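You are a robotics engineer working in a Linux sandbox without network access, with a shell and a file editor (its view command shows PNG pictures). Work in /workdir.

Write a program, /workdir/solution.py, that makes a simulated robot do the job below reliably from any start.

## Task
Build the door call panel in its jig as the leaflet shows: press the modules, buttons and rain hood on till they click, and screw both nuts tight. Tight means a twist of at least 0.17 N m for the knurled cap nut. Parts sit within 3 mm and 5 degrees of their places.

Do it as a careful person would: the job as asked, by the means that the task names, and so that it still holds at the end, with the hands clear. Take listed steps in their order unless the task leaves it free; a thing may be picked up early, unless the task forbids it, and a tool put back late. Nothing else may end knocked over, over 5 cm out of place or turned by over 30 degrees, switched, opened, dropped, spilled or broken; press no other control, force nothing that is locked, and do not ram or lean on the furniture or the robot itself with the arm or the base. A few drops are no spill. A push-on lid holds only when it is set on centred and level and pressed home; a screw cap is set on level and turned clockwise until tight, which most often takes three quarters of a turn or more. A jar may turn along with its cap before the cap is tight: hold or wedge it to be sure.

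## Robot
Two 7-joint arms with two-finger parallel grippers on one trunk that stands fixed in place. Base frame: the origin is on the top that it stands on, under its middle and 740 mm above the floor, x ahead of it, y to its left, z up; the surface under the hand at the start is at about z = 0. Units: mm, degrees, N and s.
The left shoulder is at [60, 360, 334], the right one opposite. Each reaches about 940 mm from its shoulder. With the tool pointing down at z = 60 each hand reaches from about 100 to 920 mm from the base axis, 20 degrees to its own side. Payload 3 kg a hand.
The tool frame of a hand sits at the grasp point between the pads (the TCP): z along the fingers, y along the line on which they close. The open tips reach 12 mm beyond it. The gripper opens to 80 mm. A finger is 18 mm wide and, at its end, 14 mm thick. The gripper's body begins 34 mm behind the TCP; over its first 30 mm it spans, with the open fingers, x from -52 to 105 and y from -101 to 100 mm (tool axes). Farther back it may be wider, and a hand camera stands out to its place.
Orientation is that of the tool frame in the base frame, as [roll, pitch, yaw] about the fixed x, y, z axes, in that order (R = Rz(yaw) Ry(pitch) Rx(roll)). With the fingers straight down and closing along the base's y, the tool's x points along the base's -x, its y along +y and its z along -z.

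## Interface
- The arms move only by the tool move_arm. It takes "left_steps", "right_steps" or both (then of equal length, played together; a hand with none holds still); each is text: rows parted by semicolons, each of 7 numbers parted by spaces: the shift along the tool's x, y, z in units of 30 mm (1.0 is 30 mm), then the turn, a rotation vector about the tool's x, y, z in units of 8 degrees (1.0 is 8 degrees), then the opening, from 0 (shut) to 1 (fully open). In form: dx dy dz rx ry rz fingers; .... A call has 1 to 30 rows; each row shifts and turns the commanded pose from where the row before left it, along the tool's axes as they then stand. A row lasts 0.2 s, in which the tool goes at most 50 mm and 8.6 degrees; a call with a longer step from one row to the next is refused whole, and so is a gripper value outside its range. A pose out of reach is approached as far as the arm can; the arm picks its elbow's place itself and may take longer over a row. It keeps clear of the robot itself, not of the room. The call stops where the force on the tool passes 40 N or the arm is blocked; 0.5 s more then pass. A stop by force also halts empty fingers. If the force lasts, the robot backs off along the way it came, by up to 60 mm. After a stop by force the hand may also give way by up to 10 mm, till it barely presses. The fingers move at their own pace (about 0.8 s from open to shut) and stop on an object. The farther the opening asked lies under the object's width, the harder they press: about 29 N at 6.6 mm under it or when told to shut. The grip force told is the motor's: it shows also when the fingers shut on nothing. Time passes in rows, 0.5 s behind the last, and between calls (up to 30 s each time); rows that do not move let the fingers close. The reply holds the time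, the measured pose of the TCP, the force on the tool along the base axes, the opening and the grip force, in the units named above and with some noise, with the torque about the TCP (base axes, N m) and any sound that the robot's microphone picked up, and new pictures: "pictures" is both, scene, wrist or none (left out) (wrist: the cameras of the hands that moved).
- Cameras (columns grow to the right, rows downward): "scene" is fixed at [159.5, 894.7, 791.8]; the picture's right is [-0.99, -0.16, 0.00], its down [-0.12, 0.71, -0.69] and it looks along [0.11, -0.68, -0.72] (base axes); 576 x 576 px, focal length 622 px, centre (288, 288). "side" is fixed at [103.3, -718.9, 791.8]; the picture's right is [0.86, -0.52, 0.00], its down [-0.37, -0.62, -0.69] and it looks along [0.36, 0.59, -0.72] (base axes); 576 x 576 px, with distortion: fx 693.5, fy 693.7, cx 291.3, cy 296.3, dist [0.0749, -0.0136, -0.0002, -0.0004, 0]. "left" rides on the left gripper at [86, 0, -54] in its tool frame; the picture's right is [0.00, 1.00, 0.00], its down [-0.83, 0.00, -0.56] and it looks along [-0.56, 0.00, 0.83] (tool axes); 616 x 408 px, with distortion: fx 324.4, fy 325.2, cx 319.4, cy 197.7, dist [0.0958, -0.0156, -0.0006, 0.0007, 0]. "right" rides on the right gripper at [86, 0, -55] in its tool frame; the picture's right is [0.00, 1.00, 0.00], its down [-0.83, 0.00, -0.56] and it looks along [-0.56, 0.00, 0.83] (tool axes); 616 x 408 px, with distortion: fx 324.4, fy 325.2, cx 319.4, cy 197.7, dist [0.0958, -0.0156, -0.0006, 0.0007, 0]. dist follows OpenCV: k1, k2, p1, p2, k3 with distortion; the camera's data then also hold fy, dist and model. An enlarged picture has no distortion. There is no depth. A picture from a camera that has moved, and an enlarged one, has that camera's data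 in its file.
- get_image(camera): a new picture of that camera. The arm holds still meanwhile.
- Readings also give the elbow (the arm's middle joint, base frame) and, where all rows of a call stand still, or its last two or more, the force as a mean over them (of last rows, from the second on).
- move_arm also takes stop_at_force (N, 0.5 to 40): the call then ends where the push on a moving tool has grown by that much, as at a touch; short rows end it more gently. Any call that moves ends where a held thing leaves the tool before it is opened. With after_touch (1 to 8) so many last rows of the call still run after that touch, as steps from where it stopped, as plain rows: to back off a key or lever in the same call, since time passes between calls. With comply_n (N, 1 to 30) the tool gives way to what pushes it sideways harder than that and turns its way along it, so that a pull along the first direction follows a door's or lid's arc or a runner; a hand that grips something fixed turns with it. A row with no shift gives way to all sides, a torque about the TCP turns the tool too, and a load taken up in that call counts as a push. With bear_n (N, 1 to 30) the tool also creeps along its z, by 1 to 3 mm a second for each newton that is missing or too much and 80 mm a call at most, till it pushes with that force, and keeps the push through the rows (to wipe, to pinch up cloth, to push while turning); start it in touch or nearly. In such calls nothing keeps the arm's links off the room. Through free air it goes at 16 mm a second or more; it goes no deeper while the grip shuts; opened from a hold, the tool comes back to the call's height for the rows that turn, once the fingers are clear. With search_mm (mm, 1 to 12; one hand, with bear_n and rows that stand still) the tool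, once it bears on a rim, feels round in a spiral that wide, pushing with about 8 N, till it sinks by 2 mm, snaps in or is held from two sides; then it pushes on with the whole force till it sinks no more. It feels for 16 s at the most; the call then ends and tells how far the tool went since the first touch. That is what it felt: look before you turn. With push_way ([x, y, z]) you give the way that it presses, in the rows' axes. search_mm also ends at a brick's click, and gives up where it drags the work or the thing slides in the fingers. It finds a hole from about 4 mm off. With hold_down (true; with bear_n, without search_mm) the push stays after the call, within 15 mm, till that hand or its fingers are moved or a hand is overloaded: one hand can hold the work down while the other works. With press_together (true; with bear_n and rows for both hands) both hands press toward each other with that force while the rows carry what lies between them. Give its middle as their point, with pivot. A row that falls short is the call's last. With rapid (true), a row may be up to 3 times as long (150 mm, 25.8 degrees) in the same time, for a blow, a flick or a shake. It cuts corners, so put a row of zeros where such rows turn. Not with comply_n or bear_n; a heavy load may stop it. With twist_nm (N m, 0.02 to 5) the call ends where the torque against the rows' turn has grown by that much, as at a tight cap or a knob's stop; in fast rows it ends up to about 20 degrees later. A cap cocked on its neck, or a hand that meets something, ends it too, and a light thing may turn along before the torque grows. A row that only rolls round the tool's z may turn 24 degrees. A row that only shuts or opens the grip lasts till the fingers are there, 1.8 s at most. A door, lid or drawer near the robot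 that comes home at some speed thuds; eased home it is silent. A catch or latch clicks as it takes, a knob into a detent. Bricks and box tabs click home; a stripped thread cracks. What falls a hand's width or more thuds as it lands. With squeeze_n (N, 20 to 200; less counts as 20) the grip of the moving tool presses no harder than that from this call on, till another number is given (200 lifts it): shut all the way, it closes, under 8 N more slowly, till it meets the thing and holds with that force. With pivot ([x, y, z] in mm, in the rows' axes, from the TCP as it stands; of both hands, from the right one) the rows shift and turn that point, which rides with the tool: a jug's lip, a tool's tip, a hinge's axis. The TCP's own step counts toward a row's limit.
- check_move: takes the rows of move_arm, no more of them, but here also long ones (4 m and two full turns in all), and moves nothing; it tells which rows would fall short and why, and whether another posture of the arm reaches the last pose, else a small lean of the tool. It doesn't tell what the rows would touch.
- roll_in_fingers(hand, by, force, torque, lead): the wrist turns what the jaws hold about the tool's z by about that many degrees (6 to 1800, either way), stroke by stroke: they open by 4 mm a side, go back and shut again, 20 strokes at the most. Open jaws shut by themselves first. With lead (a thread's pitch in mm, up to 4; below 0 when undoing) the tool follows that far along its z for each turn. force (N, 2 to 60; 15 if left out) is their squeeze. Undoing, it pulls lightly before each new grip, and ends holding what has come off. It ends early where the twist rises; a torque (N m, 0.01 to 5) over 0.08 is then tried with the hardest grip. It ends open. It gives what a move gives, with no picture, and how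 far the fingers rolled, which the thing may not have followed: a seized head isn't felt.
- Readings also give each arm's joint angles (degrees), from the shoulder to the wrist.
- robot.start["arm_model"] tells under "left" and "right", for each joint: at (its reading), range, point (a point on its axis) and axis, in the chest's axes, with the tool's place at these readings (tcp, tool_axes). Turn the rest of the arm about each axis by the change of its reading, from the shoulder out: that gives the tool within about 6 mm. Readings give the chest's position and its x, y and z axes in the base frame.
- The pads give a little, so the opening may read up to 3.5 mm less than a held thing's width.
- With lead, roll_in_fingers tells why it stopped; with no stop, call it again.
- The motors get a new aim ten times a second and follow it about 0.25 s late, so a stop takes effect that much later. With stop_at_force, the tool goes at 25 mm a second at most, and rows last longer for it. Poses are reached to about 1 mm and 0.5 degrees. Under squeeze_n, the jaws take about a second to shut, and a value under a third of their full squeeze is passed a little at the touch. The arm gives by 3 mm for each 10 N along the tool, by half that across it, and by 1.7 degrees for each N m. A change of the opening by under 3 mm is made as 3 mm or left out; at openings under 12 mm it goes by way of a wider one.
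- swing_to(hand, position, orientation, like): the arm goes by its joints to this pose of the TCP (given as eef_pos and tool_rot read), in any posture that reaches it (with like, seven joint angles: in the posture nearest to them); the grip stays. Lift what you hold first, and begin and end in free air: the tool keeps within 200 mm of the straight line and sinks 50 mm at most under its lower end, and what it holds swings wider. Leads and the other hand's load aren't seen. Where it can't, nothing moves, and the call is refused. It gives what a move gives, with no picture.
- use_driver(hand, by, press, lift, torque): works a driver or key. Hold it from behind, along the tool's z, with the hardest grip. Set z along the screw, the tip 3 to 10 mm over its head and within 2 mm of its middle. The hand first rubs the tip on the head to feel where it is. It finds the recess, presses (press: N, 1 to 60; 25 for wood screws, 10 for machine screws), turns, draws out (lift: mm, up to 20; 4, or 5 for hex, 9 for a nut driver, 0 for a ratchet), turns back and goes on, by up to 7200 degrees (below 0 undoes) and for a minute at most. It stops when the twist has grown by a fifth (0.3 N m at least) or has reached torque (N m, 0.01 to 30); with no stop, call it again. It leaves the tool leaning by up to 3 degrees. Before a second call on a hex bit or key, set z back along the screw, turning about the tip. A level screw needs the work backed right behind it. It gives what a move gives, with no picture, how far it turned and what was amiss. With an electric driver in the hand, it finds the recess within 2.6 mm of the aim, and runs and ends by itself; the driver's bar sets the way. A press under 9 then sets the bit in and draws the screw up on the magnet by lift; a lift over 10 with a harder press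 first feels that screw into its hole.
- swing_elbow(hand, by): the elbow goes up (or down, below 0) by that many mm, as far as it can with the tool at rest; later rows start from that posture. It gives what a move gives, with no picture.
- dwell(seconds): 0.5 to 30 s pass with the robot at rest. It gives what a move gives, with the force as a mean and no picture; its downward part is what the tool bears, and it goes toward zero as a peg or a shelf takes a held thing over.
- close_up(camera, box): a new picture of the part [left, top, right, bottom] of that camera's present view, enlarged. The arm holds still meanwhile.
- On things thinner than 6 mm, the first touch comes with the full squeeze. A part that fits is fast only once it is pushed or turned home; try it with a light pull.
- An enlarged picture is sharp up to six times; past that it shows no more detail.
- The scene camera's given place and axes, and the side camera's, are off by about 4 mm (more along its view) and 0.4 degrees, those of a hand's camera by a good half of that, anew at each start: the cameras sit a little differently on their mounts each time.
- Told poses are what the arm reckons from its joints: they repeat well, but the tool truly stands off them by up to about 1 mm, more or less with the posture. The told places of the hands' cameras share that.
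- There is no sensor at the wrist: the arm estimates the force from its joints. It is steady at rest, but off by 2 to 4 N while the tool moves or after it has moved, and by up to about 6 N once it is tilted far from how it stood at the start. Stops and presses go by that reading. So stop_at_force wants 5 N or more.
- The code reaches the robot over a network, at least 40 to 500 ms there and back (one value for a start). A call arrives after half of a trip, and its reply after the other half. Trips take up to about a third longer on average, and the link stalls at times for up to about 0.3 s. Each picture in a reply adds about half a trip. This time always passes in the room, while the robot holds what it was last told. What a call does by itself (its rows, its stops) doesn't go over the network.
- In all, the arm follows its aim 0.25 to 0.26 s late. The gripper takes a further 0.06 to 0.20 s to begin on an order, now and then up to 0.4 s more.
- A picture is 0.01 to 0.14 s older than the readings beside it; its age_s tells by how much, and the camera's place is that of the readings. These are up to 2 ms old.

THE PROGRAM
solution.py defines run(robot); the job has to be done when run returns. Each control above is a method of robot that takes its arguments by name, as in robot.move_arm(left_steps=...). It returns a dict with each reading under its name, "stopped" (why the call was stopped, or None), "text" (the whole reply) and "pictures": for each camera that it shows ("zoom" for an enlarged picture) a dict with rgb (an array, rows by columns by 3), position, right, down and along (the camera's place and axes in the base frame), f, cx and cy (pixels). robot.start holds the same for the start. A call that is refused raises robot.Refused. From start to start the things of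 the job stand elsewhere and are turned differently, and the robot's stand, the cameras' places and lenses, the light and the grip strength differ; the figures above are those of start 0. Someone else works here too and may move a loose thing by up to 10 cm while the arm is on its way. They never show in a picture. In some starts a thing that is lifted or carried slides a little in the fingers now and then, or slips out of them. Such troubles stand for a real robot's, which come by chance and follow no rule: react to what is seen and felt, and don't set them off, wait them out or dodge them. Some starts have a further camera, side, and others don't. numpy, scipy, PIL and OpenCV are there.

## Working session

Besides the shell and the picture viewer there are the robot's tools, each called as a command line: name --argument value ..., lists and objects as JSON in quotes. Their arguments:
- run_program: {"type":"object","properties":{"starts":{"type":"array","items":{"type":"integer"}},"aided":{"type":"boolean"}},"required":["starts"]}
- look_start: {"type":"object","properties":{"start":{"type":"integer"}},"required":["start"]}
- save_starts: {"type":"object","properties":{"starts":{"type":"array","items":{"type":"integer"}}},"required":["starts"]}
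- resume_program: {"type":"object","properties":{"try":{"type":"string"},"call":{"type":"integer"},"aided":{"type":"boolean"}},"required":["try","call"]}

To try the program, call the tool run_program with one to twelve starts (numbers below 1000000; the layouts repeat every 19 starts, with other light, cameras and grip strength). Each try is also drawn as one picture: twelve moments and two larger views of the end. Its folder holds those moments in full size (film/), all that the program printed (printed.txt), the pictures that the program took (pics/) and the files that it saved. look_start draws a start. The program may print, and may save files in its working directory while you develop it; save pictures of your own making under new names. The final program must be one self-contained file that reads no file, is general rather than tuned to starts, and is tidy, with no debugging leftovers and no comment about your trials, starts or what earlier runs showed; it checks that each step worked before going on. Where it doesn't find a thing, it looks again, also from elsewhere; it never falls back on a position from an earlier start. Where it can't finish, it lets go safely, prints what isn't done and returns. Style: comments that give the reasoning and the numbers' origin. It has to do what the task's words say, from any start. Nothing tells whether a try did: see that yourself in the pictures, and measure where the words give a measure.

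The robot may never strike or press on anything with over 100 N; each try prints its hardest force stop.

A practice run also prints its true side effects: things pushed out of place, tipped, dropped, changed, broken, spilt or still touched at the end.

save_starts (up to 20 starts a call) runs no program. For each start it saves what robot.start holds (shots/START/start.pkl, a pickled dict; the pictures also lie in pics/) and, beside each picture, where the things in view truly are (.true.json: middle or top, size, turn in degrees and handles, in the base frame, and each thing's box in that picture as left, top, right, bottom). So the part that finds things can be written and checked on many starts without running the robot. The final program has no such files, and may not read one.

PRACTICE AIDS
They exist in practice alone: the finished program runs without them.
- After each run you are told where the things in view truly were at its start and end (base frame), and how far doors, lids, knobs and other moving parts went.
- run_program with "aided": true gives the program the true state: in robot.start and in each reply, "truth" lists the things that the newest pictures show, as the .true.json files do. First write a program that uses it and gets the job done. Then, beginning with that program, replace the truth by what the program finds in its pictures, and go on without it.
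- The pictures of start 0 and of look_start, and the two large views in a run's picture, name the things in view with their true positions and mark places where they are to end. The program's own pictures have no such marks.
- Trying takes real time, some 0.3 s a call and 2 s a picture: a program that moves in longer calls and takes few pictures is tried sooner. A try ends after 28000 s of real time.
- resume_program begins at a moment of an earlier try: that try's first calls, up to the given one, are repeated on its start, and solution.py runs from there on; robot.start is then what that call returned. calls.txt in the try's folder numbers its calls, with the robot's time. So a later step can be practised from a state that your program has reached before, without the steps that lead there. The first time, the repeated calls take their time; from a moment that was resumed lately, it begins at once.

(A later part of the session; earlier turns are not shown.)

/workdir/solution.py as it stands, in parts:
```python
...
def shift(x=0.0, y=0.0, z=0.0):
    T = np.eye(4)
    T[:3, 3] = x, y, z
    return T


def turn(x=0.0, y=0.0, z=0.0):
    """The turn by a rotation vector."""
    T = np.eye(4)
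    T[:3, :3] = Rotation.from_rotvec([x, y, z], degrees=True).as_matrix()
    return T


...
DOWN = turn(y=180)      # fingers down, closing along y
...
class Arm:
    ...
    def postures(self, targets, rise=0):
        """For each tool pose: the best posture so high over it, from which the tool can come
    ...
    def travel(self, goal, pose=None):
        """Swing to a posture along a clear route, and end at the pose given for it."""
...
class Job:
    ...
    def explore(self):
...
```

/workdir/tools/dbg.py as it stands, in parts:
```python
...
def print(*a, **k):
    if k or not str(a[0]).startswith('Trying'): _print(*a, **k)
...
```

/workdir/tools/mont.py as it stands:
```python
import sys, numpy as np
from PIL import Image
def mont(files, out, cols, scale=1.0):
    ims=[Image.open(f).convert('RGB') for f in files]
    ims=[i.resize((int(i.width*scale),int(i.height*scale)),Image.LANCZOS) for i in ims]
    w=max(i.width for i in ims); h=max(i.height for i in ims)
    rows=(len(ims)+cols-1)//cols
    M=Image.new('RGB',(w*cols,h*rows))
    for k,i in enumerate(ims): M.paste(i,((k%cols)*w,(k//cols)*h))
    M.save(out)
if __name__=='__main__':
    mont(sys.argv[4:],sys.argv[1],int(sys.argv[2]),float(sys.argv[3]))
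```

```bash
cd /workdir; cat src_054/70_job.py
```

```text
# ---------------------------------------------------------------------------------------------
# The job
# ---------------------------------------------------------------------------------------------

# The leaflet's steps: each part, its place along the panel and its height over the table.
STEPS = [('backplate', 0, 10), ('board', 0, 20.6),
         *[(kind, x, 22.3) for kind, (x, *_) in MODULES.items()],
         ('fascia', 0, 26), ('nut', -STUD_X, 45.5), ('nut', STUD_X, 45.5), ('hood', -117.5, 36.5)]
CLICKING = (*MODULES, 'hood')
SQUEEZE = 40        # N; enough to press a part home, yet a nut slips before its thread suffers
TWIST = 0.35        # N m; twice what the nuts need, as the arm's estimate of it is rough
THREAD = 6.5        # mm that a nut goes down its stud, at 1 mm a turn
# From close by, 0.6 and more of a shape's edges are found in its true pose, and 0.4 in a wrong one.
GOOD, MATCH = 0.56, 0.45


class Job:
    def __init__(self, robot):
        self.jig, self.parts = Thing('jig'), [Thing(*step) for step in STEPS]
        self.room = Room([self.jig, *self.parts])
        self.arms = left, right = [Arm(robot, name, self.room) for name in ('left', 'right')]
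        left.other, right.other = right, left
        self.finder, self.planner = Finder(self.room, self.arms), Planner(self.room, self.arms)
        self.troubles = Trouble, robot.Refused
        self.origin = None      # where the part in the hand was picked up

    # -- the panel --

    @property
    def built(self):
        """The parts that are on so far; they shift together within the jig's play."""
        return [part for part in self.parts if part.fitted] or [self.jig]

    def seat(self, part, like=np.eye(4)):
        """Where a part belongs; of the ways that it may face there, the one most like a pose."""
        base = self.built[0]
        seat = base.pose @ inverse(base.seat) @ part.seat
        return min((seat @ S for S in part.shape.symmetries), key=lambda T: apart(T, like)[1])

    def miss(self, part):
        return corner_miss(part.shape, part.pose, self.seat(part, part.pose))

    def lies_on_seat(self, part):
        """Whether a part lacks no more than its last push or turns; any other is taken off."""
        limit = THREAD + 3 if part.kind == 'nut' else 4.5 if part.kind in CLICKING else 0
        return part.pose is not None and self.miss(part) < limit

    def view_seat(self, arm, part):
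        """Take a picture round a part's seat, and measure in it where the panel stands."""
        corners = box_corners(part.shape.bounds + [[[-45, 45], [-15, 15], [0, 0]]])
        view = arm.look(apply(self.seat(part), corners))
        built, base, fingers = self.built, self.built[0], view.blockers
        view.blockers = fingers + self.room.known([self.jig, *built])
        places = [inverse(base.pose) @ thing.pose for thing in built]
        panel = joined([(thing.shape, T) for thing, T in zip(built, places)])
        level = on_table(*base.pose[:2, 3], heading(base.pose[:3, 0])) @ base.seat
        error = 4 if base is self.jig else 1.2      # the jig has been seen from afar only
        pose, support = fit_pose(panel, level, [view], [error, error, 0.7, 0.05, 0.05, error / 4])
        if support < 0.7 * MATCH:       # many of the panel's edges lie in its own shade
            raise Trouble('the panel does not look as it should')
        for thing, T in zip(built, places):
            thing.pose = pose @ T
        view.blockers = fingers + [thing.item for thing in built]
        return view

    def check_seat(self, arm, part):
        """Measure a part that was just let go; gives how far its corners are off their places."""
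        view = self.view_seat(arm, part)
        shape, seat, tilt = part.shape, self.seat(part, part.pose), 120 / part.shape.size.max()
        # It lies either on its seat, or some mm higher and aslant.
        fits = [fit_pose(shape, shift(z=z) @ seat, [view], np.repeat([error, error * tilt], 3))
                for z, error in ((0, 1), (5, 2.5))]
        part.pose, support = max(fits, key=lambda fit: fit[1] + 0.03 * (fit is fits[0]))
        if support < MATCH:
            part.lose()
            raise Trouble(f'the {part.kind} does not show on its seat')
        return self.miss(part)

    # -- carrying --

    def approach(self, arm, tool):
        self.planner.at = arm, tool
        arm.hover(tool)

    def reach(self, part, move):
        """Look at a part from close by, and bring the open fingers to it."""
        arm, shape = move.arm, part.shape
        arm.grip(move.width + JAW_ROOM)
        self.approach(arm, part.pose @ move.grasp)
        view = arm.look(apply(part.pose, box_corners(shape.bounds + (-12, 12))))
        view.blockers += self.room.known([part])
        freedom = aslant(shape, part.pose, 1) if part.aslant else [lying(shape, 2.5)]
        pose, support = fit_pose(shape, part.pose, [view], *freedom)
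        # In poor light a true pose may show less, so each new search lowers the bar.
        if support < max(GOOD - 0.04 * (1 + part.searches), MATCH):
            part.lose()
            raise Trouble(f'the {part.kind} is not where it was')
        part.pose, tool = pose, pose @ move.grasp
        arm.move(shift(z=arm.aim[2, 3] - tool[2, 3]) @ tool)
        if arm.touch(tool, 12) and arm.aim[2, 3] > tool[2, 3] + 2:
            raise Trouble(f'the hand met something over the {part.kind}')

    def take(self, part, move):
        self.reach(part, move)
        move.arm.grip(0, squeeze_n=SQUEEZE)
        # The pads give, so the opening may read up to 3.5 mm short.
        if not -3.5 < move.arm.read('opening') - move.width < 1.5:
            raise Trouble(f'the fingers did not close on the {part.kind} as planned')

    def pick(self, part, move):
        self.take(part, move)
        arm, self.origin = move.arm, part.pose
        arm.load = Load(part, inverse(part.pose) @ arm.aim, move.width)
        self.room.snapped, part.searches = False, 0
        part.lose()
        arm.rise(arm.aim)

    def view_load(self, arm, slide):
        """Measure how the part sits between the pads, along which it may have slid so many mm."""
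        shape, grasp = arm.load.thing.shape, arm.load.grasp
        guess = arm.pose @ inverse(grasp)
        view = arm.look(apply(guess, box_corners(shape.bounds + (-10, 10))))
        exposed = len(view.visible(shape, guess))
        view.blockers += self.room.known()
        pose, support = fit_pose(shape, guess, [view], [slide, 0.3, slide, 0.7, 3, 0.7], arm.pose)
        # It may have slid further, or swung about the line between the pads. Behind a neighbour,
        # too few of its edges show to tell that.
        if support < GOOD and len(view.visible(shape, guess)) > 0.7 * exposed:
            guesses = [arm.pose @ shift(x, 0, z) @ turn(y=angle) @ inverse(grasp)
                       for x, z, angle in itertools.product((-4, 4), (-2, 5), (0, -14, 14))]
            fits = [fit_pose(shape, T, [view], [3, 0.3, 3, 1, 5, 1], arm.pose) for T in guesses]
            pose, support = max([(pose, support + 0.1), *fits], key=lambda fit: fit[1])
            if support < MATCH:
                raise Trouble(f'the {arm.load.thing.kind} does not show in the fingers')
        arm.load = arm.load._replace(grasp=inverse(pose) @ arm.pose)
        return pose

    def lower(self, arm, target):
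        """Lower the load to a pose till it touches; gives how far over that it stopped."""
        self.view_load(arm, 2)
        tool = target @ arm.load.grasp
        arm.move(shift(z=max(arm.aim[2, 3] - tool[2, 3], 40)) @ tool)
        arm.touch(shift(z=-6) @ tool, 36)
        return arm.pose[2, 3] - tool[2, 3]

    def lay_down(self, arm, target, result):
        self.approach(arm, target @ arm.load.grasp)
        if self.lower(arm, target) > 4:
            raise Trouble('something lies in the way on the table')
        arm.load.thing.put(result)
        arm.let_go()

    # -- fitting --

    def height_over(self, arm, target):
        """How far the load's highest end stands over its seat; infinite if it is beside it."""
        if self.room.snapped:
            return 0.0
        corners = box_corners(arm.load.thing.shape.bounds)
        off = apply(self.view_load(arm, 0.8), corners) - apply(target, corners)
        return off[:, 2].max() if norm(off[:, :2].mean(0)) < 5 else np.inf

    def feel(self, arm, width):
        """Feel round for the seat under the load; tells whether it sank in or is held there."""
        return bool(arm.move(rest=4, bear_n=8, search_mm=width, push_way=list(-arm.aim[2, :3])))

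    def insert(self, arm, target):
        """Bring the load onto its seat, by feel where it hangs on a rim; gives its pose there."""
        part = arm.load.thing
        for attempt in range(3):
            self.lower(arm, target)
            # A module goes in to 2 mm over its seat; it hangs at 3.5 mm on its header's chamfer and
            # at 6.5 mm on its top. An end of a long part hangs at 5 mm or more.
            height = self.height_over(arm, target)
            if part.kind == 'camera' and height > 5.6 and (part.tries < 3 or attempt):
                # Its top is square but its socket is oblong, so it may be a quarter turn off. Both
                # ways get a plain try first, as feeling round would push it off the header.
                arm.load = arm.load._replace(grasp=turn(z=-90) @ arm.load.grasp)
                self.origin = self.origin @ turn(z=90)
                break
            if 3 < height < 15:
                self.feel(arm, 2 + attempt)
                height = self.height_over(arm, target)
            if height <= 3:
                return shift(z=height) @ target
            arm.rise(target @ arm.load.grasp)
        raise Trouble(f'the {part.kind} does not go onto its seat')

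    def set_on_stud(self, arm, target):
        """As insert, for a nut. The stud's tip enters it by 1 mm only, which is felt, not seen."""
        for width in (3, 4, 5):
            self.lower(arm, target)
            start = arm.aim
            if self.feel(arm, width):
                stud = shift(*difference(start, arm.aim)[:2]) @ target
                if self.height_over(arm, stud) < THREAD + 1.5:
                    return shift(z=THREAD) @ stud
            arm.rise(target @ arm.load.grasp)
        raise Trouble('the nut does not go onto its stud')

    def press(self, arm):
        """Press a held part till it clicks. It takes up to 25 N; the arm gives 9 mm under 30 N."""
        arm.move(shift(z=-16) @ arm.aim, step=1.5, stop_at_force=30)

    def press_hood(self, arm, hood):
        """Press with a fingertip on each side wall; no more than it takes, lest they slip off."""
        for _ in range(12):
            if not self.room.snapped and arm.read('contact_force')[2] < 27:
                arm.move(shift(z=-2) @ arm.aim, step=1)     # about 7 N more
        # Rocked from finger to finger, it is at some point pressed by both alike.
        axis, top = np.cross(arm.aim[:3, 1], (0, 0, 1)), hood.middle + (0, 0, 12)
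        for angle in (1, 3, 5):
            if not self.room.snapped:
                poses = [nudge(arm.aim, np.r_[0, 0, 0, a * axis], top) for a in (-angle, angle, 0)]
                if arm.move(*poses, rate=0.6, bear_n=30, push_way=list(-arm.aim[2, :3])):
                    return

    def free_turn(self, arm, stud, way):
        """The poses through which the hand can turn about a stud, clockwise or back."""
        q, poses = arm.joints, []
        for angle in range(8, 170, 8):
            tool = screwed(stud, way * angle) @ arm.aim
            q, reached = arm.chain.solve(tool[None], q, free=True)
            if not reached[0] or arm.chain.slack(q)[0] < 4 or arm.self_gap(q)[0] < 0:
                break
            poses.append(tool)
        while poses and not arm.can(*poses):
            poses = poses[:-2]
        return poses

    def screw(self, arm, nut, move):
        """Turn a nut down stroke by stroke; tells whether it is tight.

        The torque's estimate may stop a stroke for nothing, so it has to stop three in a row.
        """
        seat_z, stops = self.seat(nut)[2, 3], 0
        left = nut.pose[2, 3] - seat_z      # in mm, and so in turns
        # Each mm too deep gives a push of 3 N; the first stroke needs one to make the thread catch.
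        for depth in [2.2] + [1] * 60:
            start, poses = arm.aim, self.free_turn(arm, nut.pose, 1)
            poses = [shift(z=-depth - 8 * i / 360) @ T for i, T in enumerate(poses)]
            # A turn past the thread's end means that a weak grip slips short of the twist.
            stopped = arm.move(*poses, twist_nm=TWIST if left > -1 else 0.7 * TWIST)
            angle = apart(start, arm.pose)[1]
            left -= angle / 360
            nut.pose = shift(z=seat_z + max(left, 0) - nut.pose[2, 3]) @ nut.pose
            stops = stops + 1 if stopped else 0
            if stops >= 3 and angle < 60:
                return 'torque' in stopped and left < 1.5
            if left < -4:
                break
            arm.grip(move.width + JAW_ROOM)
            # The next grip is the planned one, centred on the nut where it now stands.
            yaw = heading(arm.aim[:3, 1]) - heading((nut.pose @ move.grasp)[:3, 1])
            arm.move(nut.pose @ turn(z=yaw) @ move.grasp)
            arm.move(*self.free_turn(arm, nut.pose, -1))
            arm.grip(0, squeeze_n=SQUEEZE)
            if abs(arm.read('opening') - move.width) > 3:
                break
        return False

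    def put_on(self, part, move):
        """Carry a part to its seat; the fingers still hold it there."""
        # The arm's errors change with its posture, so the seat is measured in the one that counts.
        arm = move.arm
        arm.grip(move.width + JAW_ROOM)
        self.approach(arm, move.target @ move.grasp)
        self.view_seat(arm, part)
        target = self.seat(part, move.target)
        self.pick(part, move)
        self.approach(arm, target @ arm.load.grasp)
        part.tries += 1
        part.put((self.set_on_stud if part.kind == 'nut' else self.insert)(arm, target))
        part.seated, arm.load = True, None

    def fit(self, part, move):
        """Take a part to its seat, unless it lies there already, and fix it there."""
        arm = move.arm
        if part.seated and part.kind == 'hood':
            self.reach(part, move)
            self.press_hood(arm, part)
        else:
            (self.take if part.seated else self.put_on)(part, move)
            # Pressed by one wall, the hood would only tilt.
            if part.kind in CLICKING and move.width > 10:
                self.press(arm)
        fast = self.screw(arm, part, move) if part.kind == 'nut' else part.kind not in CLICKING
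        arm.let_go()
        if not (part.kind in CLICKING and self.room.snapped):
            miss = self.check_seat(arm, part)
            if miss > 3.5 or not fast:      # 3 mm are allowed, and the camera is good to half a mm
                part.seated, part.aslant = self.lies_on_seat(part), True
                raise Trouble(f'the {part.kind} is not home yet')
        if part is not self.parts[0]:
            part.pose = self.seat(part, part.pose)
        part.fitted = True

    # -- the whole --

    def recover(self, part):
        """Put back what is held, and lift the hands clear."""
        self.planner.failures.append(self.planner.at)
        self.planner.at = None
        for arm in self.arms:
            if arm.load:
                with contextlib.suppress(Trouble):
                    arm.rise(arm.aim)
                    self.lay_down(arm, self.origin, self.origin)
                    return
            if arm.load:        # it cannot go back, so it is set down right here
                with contextlib.suppress(Trouble):
                    arm.touch(shift(z=-arm.aim[2, 3]) @ arm.aim, 0)
                part.lose(arm.aim[:3, 3])
            if arm.load or arm.aim[2, 3] < 90:      # the finished panel stands 70 mm high
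                arm.let_go()

    def advance(self, part, straight):
        """Make one move with a part: to its seat, or to a spot for a new grip."""
        move = self.planner.plan(part, self.seat(part), straight)
        if move.arm is None:
            part.lose()
            raise Trouble(f'no way is found to move the {part.kind}')
        if move.result is None:
            self.fit(part, move)
        else:
            self.pick(part, move)
            self.lay_down(move.arm, move.target, move.result)

    def attempt(self, part, straight=True):
        if part.pose is None:
            if not self.finder.seek(part):
                raise Trouble(f'the {part.kind} is not found')
            part.seated = self.lies_on_seat(part)
        try:
            self.advance(part, straight)
        except self.troubles as trouble:
            print(f'Trying again: {trouble}.')
            self.recover(part)

    def explore(self):
        for arm in self.arms:
            # The leaflet stands 265 mm high, from x = 500 on.
            up = shift(z=420 - arm.aim[2, 3]) @ arm.aim
            arm.move(shift(z=np.clip(350 - arm.aim[2, 3], 0, 100)) @ arm.aim,
                     shift(x=min(0, 520 - up[0, 3])) @ up)
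        self.finder.survey()
        if self.jig.pose is None and not self.finder.seek(self.jig):
            raise Trouble('the jig is not found')
        self.jig.seated = True

    def is_cramped(self, part):
        """Whether a loose part lies so near the jig that the panel will be in the hand's way."""
        if part.pose is None or part.seated:
            return False
        # Half a module, and a finger beside it.
        return box_distance(self.jig.shape.bounds, apply(inverse(self.jig.pose), part.middle)) < 28

    def build(self):
        for step, part in enumerate(self.parts):
            if part.kind == 'camera':       # from here on the panel grows tall
                for other in self.parts[step + 1:]:
                    if not other.shape.is_long and self.is_cramped(other):
                        self.attempt(other, straight=False)
            for _ in range(18):
                if not part.fitted:
                    self.attempt(part)
            if not part.fitted:
                raise Trouble(f'the {part.kind} could not be fitted')


def run(robot):
    job = Job(robot)
    try:
        job.explore()
        job.build()
    except job.troubles as trouble:
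        print(f'Giving up: {trouble}.')
    for arm in job.arms:
        with contextlib.suppress(*job.troubles):
            arm.travel(PARKED)
    left = [part.kind for part in job.parts if not part.fitted]
    print(f'Not done: {", ".join(left)}.' if left else 'The panel is built.')
```

```bash
cd /workdir; ls runs | tail -30; ls runs/058*/ runs/058*/pics | head -40; grep -n "leant" runs/*/log.txt | head
```

```text
054_start4095
054_start4097
054_start4098
054_start4099
054_start4100
054_start4102
054_start4103
055_start4104
055_start4105
055_start4106
055_start4107
055_start4108
055_start4109
055_start4110
055_start4111
055_start4112
055_start4113
055_start4114
055_start4115
056_start4200
056_start4201
056_start4202
056_start4203
057_start4200
057_start4202
057_start4203
057_start4204
057_start4205
057_start4206
058_start4205
runs/058_start4205/:
calls.txt
film
film.png
pics
printed.txt
solution.py

runs/058_start4205/pics:
285_scene.json
285_scene.png
286_side.json
286_side.png
287_right.json
287_right.png
288_left.json
288_left.png
runs/057_start4205/log.txt:62: 243  411.0     travel r z 299.6 F [-2.3, 1.5, -0.3] M [0.13, -0.4, 0.21] o 55.9 0.1 STOP the right wrist leant on something, up to 173 N hardest press of base, trunk or arm so far: 58 N stopped (right hand): the arm was blocked; the commanded pose is now the measured one
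```

View /workdir/start0/pics/000_side.png

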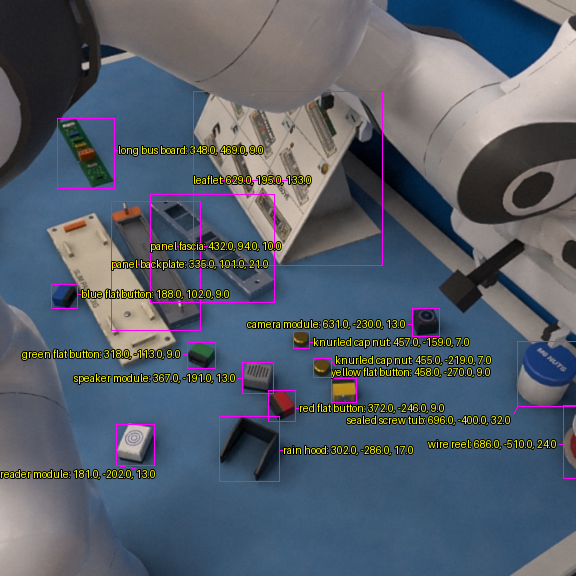

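```bash
cd /workdir; python3 tools/mont.py view/m.png 2 1 runs/058_start4205/pics/285_scene.png runs/058_start4205/pics/286_side.png runs/058_start4205/pics/287_right.png runs/058_start4205/pics/288_left.png; cat runs/058_start4205/printed.txt | tail -30; ls shots | head -50
```

```text
time: 411.0
left_eef_pos: [-504.3, 587.8, 298.0]
left_tool_rot: [179.9, 0.2, -67.3]
left_contact_force: [0.3, -0.5, 0.1]
left_moment: [0.05, 0.09, -0.22]
left_opening: 56.7
left_grip_force: 0.0
left_joint angles: [-153.0, 12.0, -5.3, 108.2, 1.3, 59.7, -46.2]
left_elbow: [-74.0, 419.0, 625.9]
right_eef_pos: [554.7, -509.0, 299.8]
right_tool_rot: [143.9, 33.5, -21.4]
right_contact_force: [-2.3, 1.5, -0.3]
right_moment: [0.13, -0.4, 0.21]
right_opening: 55.9
right_grip_force: 0.0
right_joint angles: [-31.4, 22.2, 30.1, 98.0, -34.2, 105.7, -165.0]
right_elbow: [240.0, -421.0, 599.0]
the right wrist leant on something, up to 173 N
chest position: [0.0, 0.0, 334.1]
chest axes: [[1.0, 0.0, 0.0], [0.0, 1.0, 0.0], [0.0, 0.0, 1.0]]
hardest press of base, trunk or arm so far: 58 N
stops so far: 1
stopped (right hand): the arm was blocked; the commanded pose is now the measured one
0
1
10
11
12
13
14
15
16
17
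18
2
3
4
5
6
7
8
9
```

View /workdir/view/m.png

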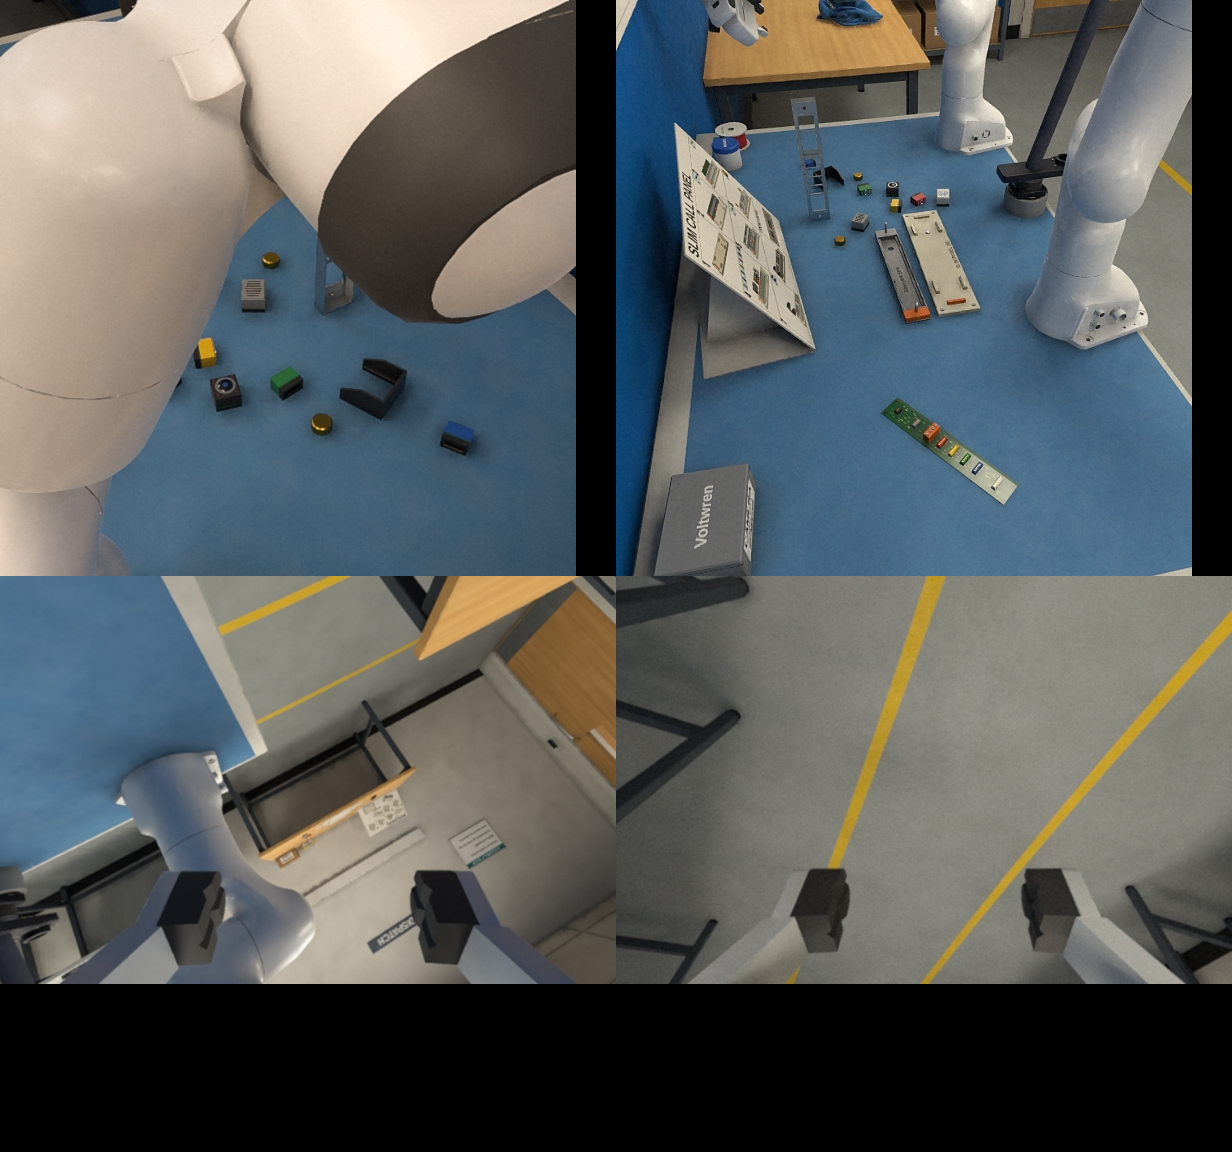

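```bash
cd /workdir; cat > /tmp/tail.py <<'EOF'


def run(robot):
    job = Job(robot)
    job.explore()
    print('wall', job.room.wall, job.room.mat)
    left, right = job.arms
    for arm, y in ((right, -450), (right, -200), (right, 50), (left, 450)):
        for pos, pitch in (((420, y, 300), 65), ((420, y, 520), 55)):
            T = shift(*pos) @ turn(y=-pitch) @ DOWN
            (q,), (cost,) = arm.postures(T[None])
            print(arm.name, pos, cost, q.round())
            if not np.isfinite(cost):
                continue
            try:
                arm.travel(q, T)
            except Exception as e:
                print('fail', e)
                continue
            robot.dwell(seconds=0.5)
            robot.get_image(camera=arm.name)
EOF
cat src_054/[1-7]*.py /tmp/tail.py > solution.py; cat src_054/68_finder.py; cat src_054/65_grasp.py
```

```text
# ---------------------------------------------------------------------------------------------
# Finding the things
# ---------------------------------------------------------------------------------------------

# A right match mostly scores over 0.6, and a wrong one under 0.4. Between these two bounds, a
# match counts only till a better one is found.
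SEEN, SURE = 0.42, 0.55


class Finder:
    def __init__(self, room, arms):
        self.room, self.arms = room, arms

    def overlook(self, x, y, z):
        """Bring a camera to a point, looking about straight down; gives its arm."""
        # The picture's long side should run along the table's depth, and each arm keep to its side.
        yaws = np.arange(0, 360, 30)
        turns = np.array([turn(z=yaw) @ turn(y=26) @ DOWN for yaw in yaws])
        options = []
        for arm, side in zip(self.arms, (1, -1)):
            tools = np.array([shift(*([x, y, z] - (T @ arm.camera)[:3, 3])) @ T for T in turns])
            postures, costs = arm.postures(tools)
            costs += 2 + side * (2 * np.sin(np.radians(yaws)) - (y - 50) / 100)
            costs[self.room.travel_gap(tools, arm.gap, None) < 15] = np.inf
            options += zip(costs, [arm] * len(yaws), postures, tools)
        for cost, arm, q, tool in sorted(options, key=lambda option: option[0])[:4]:
            if np.isfinite(cost):
                with contextlib.suppress(Trouble):
                    arm.travel(q, tool)
                    arm.grip(80)
                    return arm
        raise Trouble('no camera can be brought there')

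    def whole_view(self, arm):
        """A picture of all that the hand sees; the first one also calibrates its camera."""
        if arm.mat is None:
            view = arm.look()
            camera, support = fit_mount(view)
            if support > 0.6:
                arm.camera, arm.mat = camera, view.mat
        return arm.look()

    def missing(self, is_long):
        return [t for t in self.room.things if t.score < SURE and t.shape.is_long == is_long]

    def find_long(self, views):
        for thing in self.missing(True):
            for view in views:
                cells = on_ground(view, self.room.unexplained(view, thing))
                spots = GROUND[::2, ::2][ndimage.binary_dilation(cells, iterations=2)[::2, ::2]]
                for score, _, pose in identify(view, {thing.kind: 0}, spots, 10)[:1]:
                    if score > max(thing.score, SEEN):
                        thing.put(pose, score)

    def patches(self, view):
        """Corners of the ground round each unexplained patch that could be a small part or two."""
        count, labels = cv2.connectedComponents(cv2.morphologyEx(
            self.room.unexplained(view, *self.missing(False)), cv2.MORPH_CLOSE, np.ones((5, 5))))
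        found = []
        for label in range(1, count):
            uv = np.argwhere(labels == label)[:, ::-1]
            places = view.ground(uv, 10)
            low, high = places.min(0), places.max(0)
            area = len(uv) * (norm(low - view.eye) / view.f) ** 2
            # A nut covers 400 square mm, the hood up to 4000.
            if area > 150 and norm(high - low) < 170 and view.inside(uv, 3).all():
                found.append((low, high))
        return sorted(found, key=lambda corners: norm(sum(corners) / 2 - view.eye))

    def find_small(self, arm, view):
        tried = []
        while self.missing(False):
            fresh = [(low, high) for low, high in self.patches(view)
                     if all(norm(low - a) + norm(high - b) > 15 for a, b in tried)]
            if not fresh:
                return
            tried.append(fresh[0])
            low, high = fresh[0]
            middle, (dx, dy, _) = (low + high) / 2, np.maximum((high - low) / 2 - 15, 15)
            zoom = arm.look(middle + np.outer((-1, 1), [dx + 30, dy + 30, 0]))
            spots = middle[:2] + np.mgrid[-dx:dx + 1:5, -dy:dy + 1:5].reshape(2, -1).T
            # Of two nuts, the less sure one is sought. A part that was surely seen elsewhere has to
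            # match much better here; upside down, the buttons all look alike.
            loose = {t.kind: t for t in sorted(self.room.things, key=lambda t: -t.score)
                     if not t.seated and not t.shape.is_long}
            kinds = {kind: 0.1 * (thing.score >= SURE) for kind, thing in loose.items()}
            for score, kind, pose in identify(zoom, kinds, spots, 5):
                if score > max(loose[kind].score, SEEN):
                    loose[kind].put(pose, score)
                    break

    def scan(self, x, y, z):
        """Look down from a point: forget the loose things that are gone, and find missing ones."""
        arm = self.overlook(x, y, z)
        view = self.whole_view(arm)
        for thing in self.room.things:
            if thing.pose is not None and not thing.seated:
                # Out of sight a thing scores 0.3, so it is kept; the bare mat scores next to 0.
                if paint_scores(view, paint_template(*thing.item), thing.pose[None]) < 0.22:
                    thing.lose()
        self.find_long([view])
        self.find_small(arm, view)

    def survey(self, dx=0, dy=0):
        """Chart the whole table from four points, 520 mm up; each sees 600 mm of its width."""
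        points = [(350 + dx, y + dy, 520) for y in (590, 220, -450, -110)]
        views = [self.whole_view(self.overlook(*point)) for point in points]
        bare = self.room.chart_mat(views)
        self.find_long(views)
        for point in points[::-1]:
            if self.missing(False) or self.missing(True):
                self.scan(*point)
        self.room.chart_clutter(views, bare)

    def views_round(self, thing, point, height, corners=None):
        """Pictures from three sides of a point, in which what was to be expected counts less."""
        x, y, _ = point.clip((260, -600, 0), (480, 700, 0))     # between the bases and the leaflet
        views = []
        for dx, dy in ((90, 0), (-40, -100), (-40, 100)):
            with contextlib.suppress(Trouble):
                view = self.overlook(x + dx, y + dy, height).look(corners)
                view.paints = view.paints * (1 - 0.6 * self.room.expected(view, thing)[..., None])
                views.append(view)
        if len(views) < 2:
            raise Trouble('no camera can be brought there')
        return views

    def rummage(self, thing, point):
        """Look round a point for a thing that may lie on others, or lean against them."""
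        shape, views = thing.shape, self.views_round(thing, point, 500)
        cells = np.mgrid[-220:221:5, -220:221:5, 5:66:10].reshape(3, -1).T + point * (1, 1, 0)
        cells = cells[self.room.on_mat(cells)]
        # Where its paints show unexpectedly in all pictures, something like it is.
        likeness = np.zeros(len(cells))
        for view in views:
            uv = (view.project(cells) + 1.5).clip(0, np.array(view.rgb.shape[1::-1])).astype(int)
            maps = view.open_paints[..., np.unique(shape.paints)].max(2)
            likeness += cv2.blur(maps, (7, 7))[uv[:, 1], uv[:, 0]]
        cells, tried = cells[np.argsort(-likeness)[:3000]], []
        guesses = [guess for rest in shape.rests
                   for guess in tumble_search(views, shape, rest, 50, cells, 15)]
        for _, guess in sorted(guesses, key=lambda entry: -entry[0]):
            middle = apply(guess, shape.middle)
            if len(tried) < 3 and all(norm(middle - other) > 40 for other in tried):
                tried.append(middle)
                if self.inspect(thing, guess) >= SURE:
                    return

    def inspect(self, thing, guess):
        """Settle from close by how a thing lies, if it is about where it is guessed to be."""
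        shape, middle = thing.shape, apply(guess, thing.shape.middle)
        corners = apply(guess, box_corners(shape.bounds + (-20, 20)))
        views = self.views_round(thing, middle, 470 if shape.is_long else 330, corners)
        # By paint alone a narrow face fits within a wide one, so the edges tell the leans apart.
        rows, template = [], paint_template(shape)
        for rest, lean in itertools.product(shape.rests, (5, 20, 50)):
            for _, guess in tumble_search(views, shape, rest, lean, middle[None], 3):
                pose, support = settle(shape, guess, views, *aslant(shape, guess, 2.5))
                paint = np.mean([paint_scores(view, template, pose[None]) for view in views])
                count = sum(len(view.visible(shape, pose)) for view in views)
                rows.append((pose, paint, support, count))
        poses, paints, supports, counts = map(np.array, zip(*rows))
        # A face that shows few edges finds them all more easily.
        scores = paints ** 0.5 * (0.2 + supports * (counts / max(counts.max(), 1)) ** 0.2)
        if scores.max() > max(thing.score, SEEN):
            thing.put(poses[scores.argmax()], scores.max(), aslant=True)
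        return scores.max()

    def seek(self, thing):
        """Look for a thing round where it was last, then all over the table, then on the panel."""
        looks = [functools.partial(self.survey, *offset) for offset in ((-80, 90), (70, -90))]
        if thing.last_seen is not None:
            x, y, _ = thing.last_seen.clip((230, -600, 0), (480, 700, 0))
            near = [functools.partial(self.scan, *at, 450) for at in ((x, y), (x + 60, y + 90))]
            # Where the quick look has misled before, the thorough one comes first.
            near.insert(0 if thing.searches % 3 == 2 else 2,
                        functools.partial(self.rummage, thing, thing.last_seen))
            looks = near + looks
        jig = self.room.things[0]
        if jig.seated:
            looks.append(functools.partial(self.rummage, thing, jig.middle))
        thing.searches += 1
        for look in looks:
            with contextlib.suppress(Trouble):
                look()
                if SEEN < thing.score < SURE and not thing.aslant:
                    self.inspect(thing, thing.pose)
            if thing.score >= SURE:
                break
        return thing.pose is not None


# ---------------------------------------------------------------------------------------------
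# Choosing the arm, the grasp, and a spot for a change of grip. Costs add up; 1 is a mild drawback.
# ---------------------------------------------------------------------------------------------

MOST_LEAN = 45      # beyond it the gripper's body meets the table

Grasps = collections.namedtuple('Grasps', 'poses widths costs ways')
# The part is let go at the target and comes to rest at the result, which is None for its seat.
Move = collections.namedtuple('Move', 'cost arm grasp width target result')
NO_MOVE = Move(np.inf, *[None] * 5)


@functools.lru_cache(maxsize=None)
def grasps(shape):
    """Every way to pinch a shape, as poses of the tool in its frame; `ways` numbers their turns."""
    # A pad is 18 mm square and ends at the fingertip.
    pad = np.array([(x, 0, z) for x in np.linspace(-8, 8, 9) for z in np.linspace(-5, 11, 9)])
    rows, flips = [], (np.eye(4), turn(z=180))
    turns = shape.symmetries[:(len(shape.symmetries) + 1) // 2]     # the flips give the other half
    for way, (S, (axis, box, offsets, cost), lean) in enumerate(
            itertools.product(turns, shape.pinches, range(0, 360, 15))):
        onto_axis = turn(x=90 * (axis == 'z'), z=90 * (axis == 'x'))
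        frame = S @ shift(*box.mean(0)) @ onto_axis
        half = np.abs((box[1] - box[0]) @ onto_axis[:3, :3]) / 2
        R = turn(y=lean) @ DOWN
        back = -R[:3, 2]
        for offset in offsets:
            # The fingers come along a ray through this point, and reach so deep past the surface.
            point = offset * np.eye(3)[np.abs(R[:3, 0]).argmax()]
            surface = ((half - np.sign(back) * point) / (np.abs(back) + 1e-9)).min()
            for depth in range(4, 20, 2):
                T = shift(*(point + back * (surface + TIP - depth))) @ R
                share = (np.abs(apply(T, pad)) <= half).all(1).mean()     # of the pad, that bears
                if share > 0.15:
                    total = cost + 4 * (1 - share) ** 2 + 2 * abs(offset) / shape.size[:2].max()
                    rows += [(frame @ T @ F, 2 * half[1], total, 2 * way + i)
                             for i, F in enumerate(flips)]
    return Grasps(*map(np.array, zip(*rows)))


def hood_press(yaw, lean, gap):
    """The best (cost, pose) with the tips 8 mm over the hood's side walls, to push straight down.

    The hood clicks only under a push through its middle, and its walls slope down to the front.
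    So a hand that turns or leans is shifted and rolled till its tips meet them at once and at
    opposite points.
    """
    x = np.arange(-27.5, 28)
    walls = np.array([np.c_[x, 0 * x + y, np.minimum(33, 34.5 - 0.6 * x)] for y in (-26, 26)])
    shifts = np.mgrid[-10:11:2, -10:11:2, 0:1].reshape(3, -1).T
    found = []
    for roll in range(-15, 16):
        T = turn(z=yaw) @ turn(x=roll) @ turn(y=lean) @ DOWN @ shift(z=-TIP)
        # The heights of the hand at which each point of a wall lies in the planes of a tip's faces.
        points = apply(inverse(T), walls - shifts[:, None, None])
        heights = (points[..., None] - hand_boxes(gap)[:2, None]) / (T[2, :3, None] + 1e-9)
        enter, leave = heights.max(-1).min(-1), heights.min(-1).max(-1)
        enter[enter < leave] = -99
        first = enter.max(2)
        touching = enter > first[..., None] - 0.3
        middle = (touching @ x / touching.sum(2)).mean(1)
        # A wall should meet its 14 mm thick finger in the middle, or the finger slips off.
        across = np.abs((points[..., 1] * touching).sum(2) / touching.sum(2))
        costs = np.ptp(first, axis=1) + np.abs(middle) / 2.5 + 9 * (first.min(1) < 0)
        costs += (np.abs(across - gap / 2 - 7).max(1) / 6) ** 2
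        i = costs.argmin()
        found.append((costs[i], shift(*shifts[i, :2], first[i].max() + 8) @ T))
    return min(found, key=lambda entry: entry[0])


@functools.lru_cache(maxsize=None)
def hood_presses():
    """As grasps, for a hood on its seat: an arm's base may leave no room for a square approach."""
    rows = []
    for yaw, lean in itertools.product(range(-48, 49, 12), range(-30, 31, 15)):
        gap = 52 / math.cos(math.radians(yaw)) - 14     # between the walls' middles, less a finger
        cost, T = hood_press(yaw, lean, gap)
        cost += (abs(yaw) + abs(lean)) / 15
        for flip in (0, 180):
            rows.append((T @ turn(z=flip), gap - JAW_ROOM, cost, len(rows)))
    return Grasps(*map(np.array, zip(*rows)))


def holds(thing):
    return hood_presses() if thing.kind == 'hood' and thing.seated else grasps(thing.shape)


def lean_costs(tools, most):
    """The fingers should point about straight down."""
    lean = np.degrees(np.arccos(-tools[:, 2, 2].clip(-1, 1)))
    return np.where(lean > most + 3, np.inf, (lean / most) ** 2)


def screwed(stud, angle):
    """A clockwise turn about a stud's axis."""
    return stud @ turn(z=-angle) @ inverse(stud)


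class Planner:
    def __init__(self, room, arms):
        self.room, self.arms = room, arms
        self.failures = []      # (arm, tool pose) where something went wrong
        self.at = None          # the same for where the work is going on
        self.obstacles, self.rated, self.effort = None, {}, 0       # kept while one plan is made

    def room_costs(self, thing, pose, wanted, picking):
        """What the wanted grasps cost on a thing at a pose, if the hand has under 5 mm of room."""
        G = holds(thing)
        costs = self.rated.setdefault((pose.tobytes(), picking), np.full(len(wanted), np.nan))
        wanted = wanted & np.isnan(costs)
        obstacles = self.obstacles
        if picking:
            obstacles = np.vstack([obstacles, spheres(apply(pose, thing.shape.bulk), 0)])
        for width in np.unique(G.widths[wanted]):
            index = np.flatnonzero(wanted & (G.widths == width))
            boxes = hand_boxes(width + JAW_ROOM) if picking else hand_boxes(width, JAW_ROOM)
            # The gripper's body is known less well than its fingers.
            gaps = np.minimum(*[self.room.box_gaps(part, pose @ G.poses[index], obstacles, 0, 5)
                                for part in (boxes[:6], boxes[6:] + (-3, 3))])
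            costs[index] = np.where(gaps < 0.8, np.inf, (5 - gaps) ** 2 / 6)
        return np.nan_to_num(costs, nan=np.inf, posinf=np.inf)

    def reach_costs(self, arm, tools, stud=None):
        """posture_costs, worked out once only for each pose."""
        known = self.rated.setdefault((arm, stud is None), {})
        keys = [T.tobytes() for T in tools.round(2) + 0.0]
        fresh = {key: T for key, T in zip(keys, tools) if key not in known}
        if fresh:
            known.update(zip(fresh, self.posture_costs(arm, np.array([*fresh.values()]), stud)))
        return np.array([known[key] for key in keys])

    def posture_costs(self, arm, tools, stud):
        """What the postures cost. A nut needs a good first turn on its stud before it is let go."""
        q, costs = arm.postures(tools, HOVER)
        free = np.isfinite(costs)
        for angle in () if stud is None else (30, 60, 90, 120):
            further, cost = arm.postures(screwed(stud, angle) @ tools)
            free &= np.isfinite(cost) & (np.abs(further - q).max(1) < angle + 40)
            costs += np.where(free, cost / 6, 180 / angle)
        failed = np.zeros(len(tools))
        for other, T in filter(None, self.failures):
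            off = inverse(T) @ tools
            alike = np.trace(off, axis1=1, axis2=2) > 3.9       # turned by under 18 degrees
            near = np.linalg.norm(off[:, :3, 3], axis=1) < 30
            failed += (other is arm) * near * np.where(alike, 1, 0.3)
        return costs + failed ** 2

    def moves(self, thing, pose, ends, most_lean, stud=None):
        """The ways for one arm to take a thing from a pose to some (target, result), best first."""
        G, targets = holds(thing), np.array([target for target, _ in ends])
        leans = np.array([lean_costs(T @ G.poses, most_lean) for T in targets])
        picks = G.costs + lean_costs(pose @ G.poses, MOST_LEAN)
        picks[np.isinf(leans).all(0)] = np.inf
        picks += self.room_costs(thing, pose, np.isfinite(picks), True)
        rows = []
        for t, T in enumerate(targets):
            costs = picks + leans[t]
            costs += self.room_costs(thing, T, np.isfinite(costs), False)
            for way in np.unique(G.ways[np.isfinite(costs)]):
                g = np.where(G.ways == way, costs, np.inf).argmin()
                rows.append((costs[g], g, t))
        if not rows:
            return []
        costs, g, t = map(np.array, zip(*rows))
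        found, (unique, spread) = [], np.unique(g, return_inverse=True)
        for arm in self.arms:
            totals = costs + self.reach_costs(arm, pose @ G.poses[unique])[spread]
            index = np.flatnonzero(np.isfinite(totals))
            if not len(index):
                continue
            totals[index] += self.reach_costs(arm, targets[t[index]] @ G.poses[g[index]], stud)
            found += [Move(totals[i], arm, G.poses[g[i]], G.widths[g[i]], *ends[t[i]])
                      for i in np.flatnonzero(np.isfinite(totals))]
        return sorted(found, key=lambda move: move.cost)

    def to_seat(self, thing, pose, seat):
        """The best move right onto the seat; it has to push there, so the hand leans less."""
        targets = [pose] if thing.seated else [seat @ S for S in thing.shape.symmetries]
        stud = seat if thing.kind == 'nut' else None
        moves = self.moves(thing, pose, [(T, None) for T in targets], 30, stud)
        return moves[0] if moves else NO_MOVE

    def spots(self, pose, seat):
        """Free spots on the mat, apart from each other, the handiest first."""
        cells = GROUND[::4, ::4].reshape(-1, 3)
        cells = cells[self.room.on_mat(cells, 120)]
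        obstacles = np.vstack([self.obstacles, self.arms[0].body()])
        obstacles = obstacles[obstacles[:, 2] < 200]
        free = cKDTree(obstacles[obstacles[:, 3] == 0, :2]).query(cells[:, :2])[0]
        for x, y, _, radius in obstacles[obstacles[:, 3] > 0]:
            free = np.minimum(free, np.hypot(*(cells[:, :2] - (x, y)).T) - radius)

        def stretch(arm, points):
            """With the tool down an arm reaches from 300 to 790 mm round its base."""
            way = np.linalg.norm((points - arm.chain.shoulder)[..., :2], axis=-1)
            return np.square(np.maximum(np.abs(way - 540) - 100, 0) / 100)

        costs = np.maximum(90 - free, 0) / 20 + np.linalg.norm(cells - pose[:3, 3], axis=1) / 300
        costs += np.maximum(200 - cells[:, 0], 0) / 100     # between the bases, room is short
        for end in (pose[:3, 3], seat[:3, 3]):
            costs += np.min([stretch(arm, cells) + stretch(arm, end) for arm in self.arms], axis=0)
        costs[free < 40] = np.inf
        while np.isfinite(costs).any():
            spot = cells[costs.argmin()]
            yield spot
            costs[np.linalg.norm(cells - spot, axis=1) < 70] = np.inf

    def to_table(self, thing, pose, spot, rest):
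        """The best moves that lay a thing down at a spot, one for each way that it may face.

        A small part that has to be turned over may be set down 15 degrees short, on one edge; it
        tips back only from 35 degrees on, so it falls into place as the fingers open.
        """
        shape, ends = thing.shape, []
        level = np.array([on_table(*spot[:2], yaw) @ rest for yaw in range(0, 360, 30)])
        gaps = self.room.box_gaps(shape.bounds, level, self.obstacles, -99, 15)
        tilts = [np.eye(4)]
        if abs(pose[2, :3] @ rest[2, :3]) < 0.5 and not shape.is_long:
            tilts.append(turn(*(15 * np.cross(pose[2, :3], rest[2, :3]))))
        for result, tilt in itertools.product(level[gaps >= 15], tilts):
            edge = shape.corners[apply(result @ tilt, shape.corners)[:, 2].argmin()]
            edge = edge + (shape.middle - edge) * np.abs(rotvec(tilt)) / 15
            ends.append((result @ shift(*edge) @ tilt @ shift(*-edge), result))
        best = {}
        for move in self.moves(thing, pose, ends, MOST_LEAN) if ends else []:
            best.setdefault(move.result.tobytes(), move)
        return list(best.values())

    def plan(self, thing, seat, straight=True):
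        self.obstacles, self.rated, self.effort = self.room.obstacles([thing]), {}, 0
        return self.best_move(thing, thing.pose, seat, 0 if thing.seated else 3, 20, straight)

    def best_move(self, thing, pose, seat, stops, spots, straight=True):
        """The next move that brings a part nearer to its seat, at the cost of all that remain.

        On its way the part may be laid down so many times, for each at one of so many spots: to
        get it out of a tight place, to pass it to the other arm, or to turn it a quarter over.
        """
        best = self.to_seat(thing, pose, seat) if straight else NO_MOVE
        for rest in thing.shape.rests:
            onward = round(1 - rest[2, 2])      # the quarter turns that are left to do from there
            if onward >= stops or rest[2, 2] < pose[2, 2] - 0.8:
                continue
            for spot in itertools.islice(self.spots(pose, seat), spots):
                # A move costs about 3 and a stop 2. The longer the search, the less it asks for.
                if best.cost < 5 * (onward + 1) + 0.7 * self.effort or self.effort > 100:
                    break
                self.effort += 1
                for move in self.to_table(thing, pose, spot, rest)[:2]:
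                    cost = move.cost + 2 + self.best_move(thing, move.result, seat, onward, 5).cost
                    best = move._replace(cost=cost) if cost < best.cost else best
        return best
```

run_program --starts '[4205]' --aided true

```text
start 4205: the program ran to its end; ended at 134 s after 95 calls; force stops 0; side effects: none; picture: runs/059_start4205/film.png
truly, at the start (base frame, mm): panel backplate middle [344.0, 181.0, 21.0], turned -88.0 degrees; long bus board middle [357.0, 591.0, 9.0], turned 127.0 degrees; panel fascia middle [439.0, 266.0, 10.0], turned 87.0 degrees; camera module middle [300.0, -125.0, 13.0], turned 167.0 degrees; speaker module middle [400.0, -5.0, 13.0], turned -120.0 degrees; red flat button middle [246.0, -73.0, 9.0], turned 115.0 degrees; yellow flat button middle [304.0, -58.0, 9.0], turned -18.0 degrees; green flat button middle [368.0, -145.0, 9.0], turned 98.0 degrees; blue flat button middle [493.0, -303.0, 9.0], turned 34.0 degrees; reader module middle [187.0, -62.0, 13.0], turned 76.0 degrees; knurled cap nut middle [374.0, -213.0, 7.0], turned -174.0 degrees; knurled cap nut middle [454.0, 47.0, 7.0], turned 1.0 degrees; rain hood middle [450.0, -201.0, 17.0], turned 116.0 degrees; leaflet middle [655.0, 157.0, 133.0], turned -83.0 degrees; sealed screw tub middle [696.0, -350.0, 32.0], turned -86.0 degrees; wire reel middle [686.0, -460.0, 24.0], turned -83.0 degrees
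truly, at the end (base frame, mm): panel backplate middle [344.0, 181.0, 21.0], turned -88.0 degrees; long bus board middle [357.0, 591.0, 9.0], turned 127.0 degrees; panel fascia middle [439.0, 266.0, 10.0], turned 87.0 degrees; camera module middle [300.0, -125.0, 13.0], turned 167.0 degrees; speaker module middle [400.0, -5.0, 13.0], turned -120.0 degrees; red flat button middle [246.0, -73.0, 9.0], turned 115.0 degrees; yellow flat button middle [304.0, -58.0, 9.0], turned -18.0 degrees; green flat button middle [368.0, -145.0, 9.0], turned 98.0 degrees; blue flat button middle [493.0, -303.0, 9.0], turned 34.0 degrees; reader module middle [187.0, -62.0, 13.0], turned 76.0 degrees; knurled cap nut middle [374.0, -213.0, 7.0], turned -174.0 degrees; knurled cap nut middle [454.0, 47.0, 7.0], turned 1.0 degrees; rain hood middle [450.0, -201.0, 17.0], turned 116.0 degrees
wall 780.0 [[ -40. -510.]
 [ 745.  800.]]
right (420, -450, 300) inf [0. 0. 0. 0. 0. 0. 0.]
right (420, -450, 520) 0.0 [-16. -61.   0. 161.  27.  30. -33.]
right (420, -200, 300) inf [0. 0. 0. 0. 0. 0. 0.]
right (420, -200, 520) 0.0 [ 29. -54.   0. 155. -42.  36.  54.]
right (420, 50, 300) inf [0. 0. 0. 0. 0. 0. 0.]
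right (420, 50, 520) 0.2205066050087859 [ 60. -18.   0. 124. -58.  56.  86.]
left (420, 450, 300) inf [0. 0. 0. 0. 0. 0. 0.]
left (420, 450, 520) 0.0 [-16. -61.   0. 161.  27.  30. -33.]
```

```bash
cd /workdir; cp solution_055_clean.py solution.py; ls runs | tail -2; ls runs/059*/pics | tail -20
```

```text
058_start4205
059_start4205
070_zoom.json
070_zoom.png
072_zoom.json
072_zoom.png
075_zoom.json
075_zoom.png
077_zoom.json
077_zoom.png
082_zoom.json
082_zoom.png
084_zoom.json
084_zoom.png
089_right.json
089_right.png
094_right.json
094_right.png
098_right.json
098_right.png
116_left.json
116_left.png
```

```bash
cd /workdir; R=runs/059_start4205/pics; python3 tools/mont.py view/m.png 2 1 $R/089_right.png $R/094_right.png $R/098_right.png $R/116_left.png; for n in 089_right 094_right 098_right 116_left; do cat $R/$n.json | tr -d '\n ' ; echo; done
```

```text
{"position":[327.2,-450.1,482.6],"right":[-0.0004,1.0,-0.0013],"down":[0.0168,0.0013,0.9998],"along":[0.9998,0.0004,-0.0168],"f":324.4,"cx":319.4,"cy":197.7,"fy":325.2,"dist":[0.0958,-0.0156,-0.0006,0.0007,0],"model":"radial","age_s":0.025}
{"position":[327.9,-200.4,482.4],"right":[0.0019,1.0,-0.0051],"down":[0.0118,0.0051,0.9999],"along":[0.9999,-0.0019,-0.0118],"f":324.4,"cx":319.4,"cy":197.7,"fy":325.2,"dist":[0.0958,-0.0156,-0.0006,0.0007,0],"model":"radial","age_s":0.031}
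{"position":[327.3,49.1,482.1],"right":[0.0017,1.0,-0.0014],"down":[0.0112,0.0014,0.9999],"along":[0.9999,-0.0017,-0.0112],"f":324.4,"cx":319.4,"cy":197.7,"fy":325.2,"dist":[0.0958,-0.0156,-0.0006,0.0007,0],"model":"radial","age_s":0.031}
{"position":[326.1,450.2,481.0],"right":[0.0027,1.0,0.0035],"down":[0.011,-0.0035,0.9999],"along":[0.9999,-0.0027,-0.011],"f":324.4,"cx":319.4,"cy":197.7,"fy":325.2,"dist":[0.0958,-0.0156,-0.0006,0.0007,0],"model":"radial","age_s":0.028}
```

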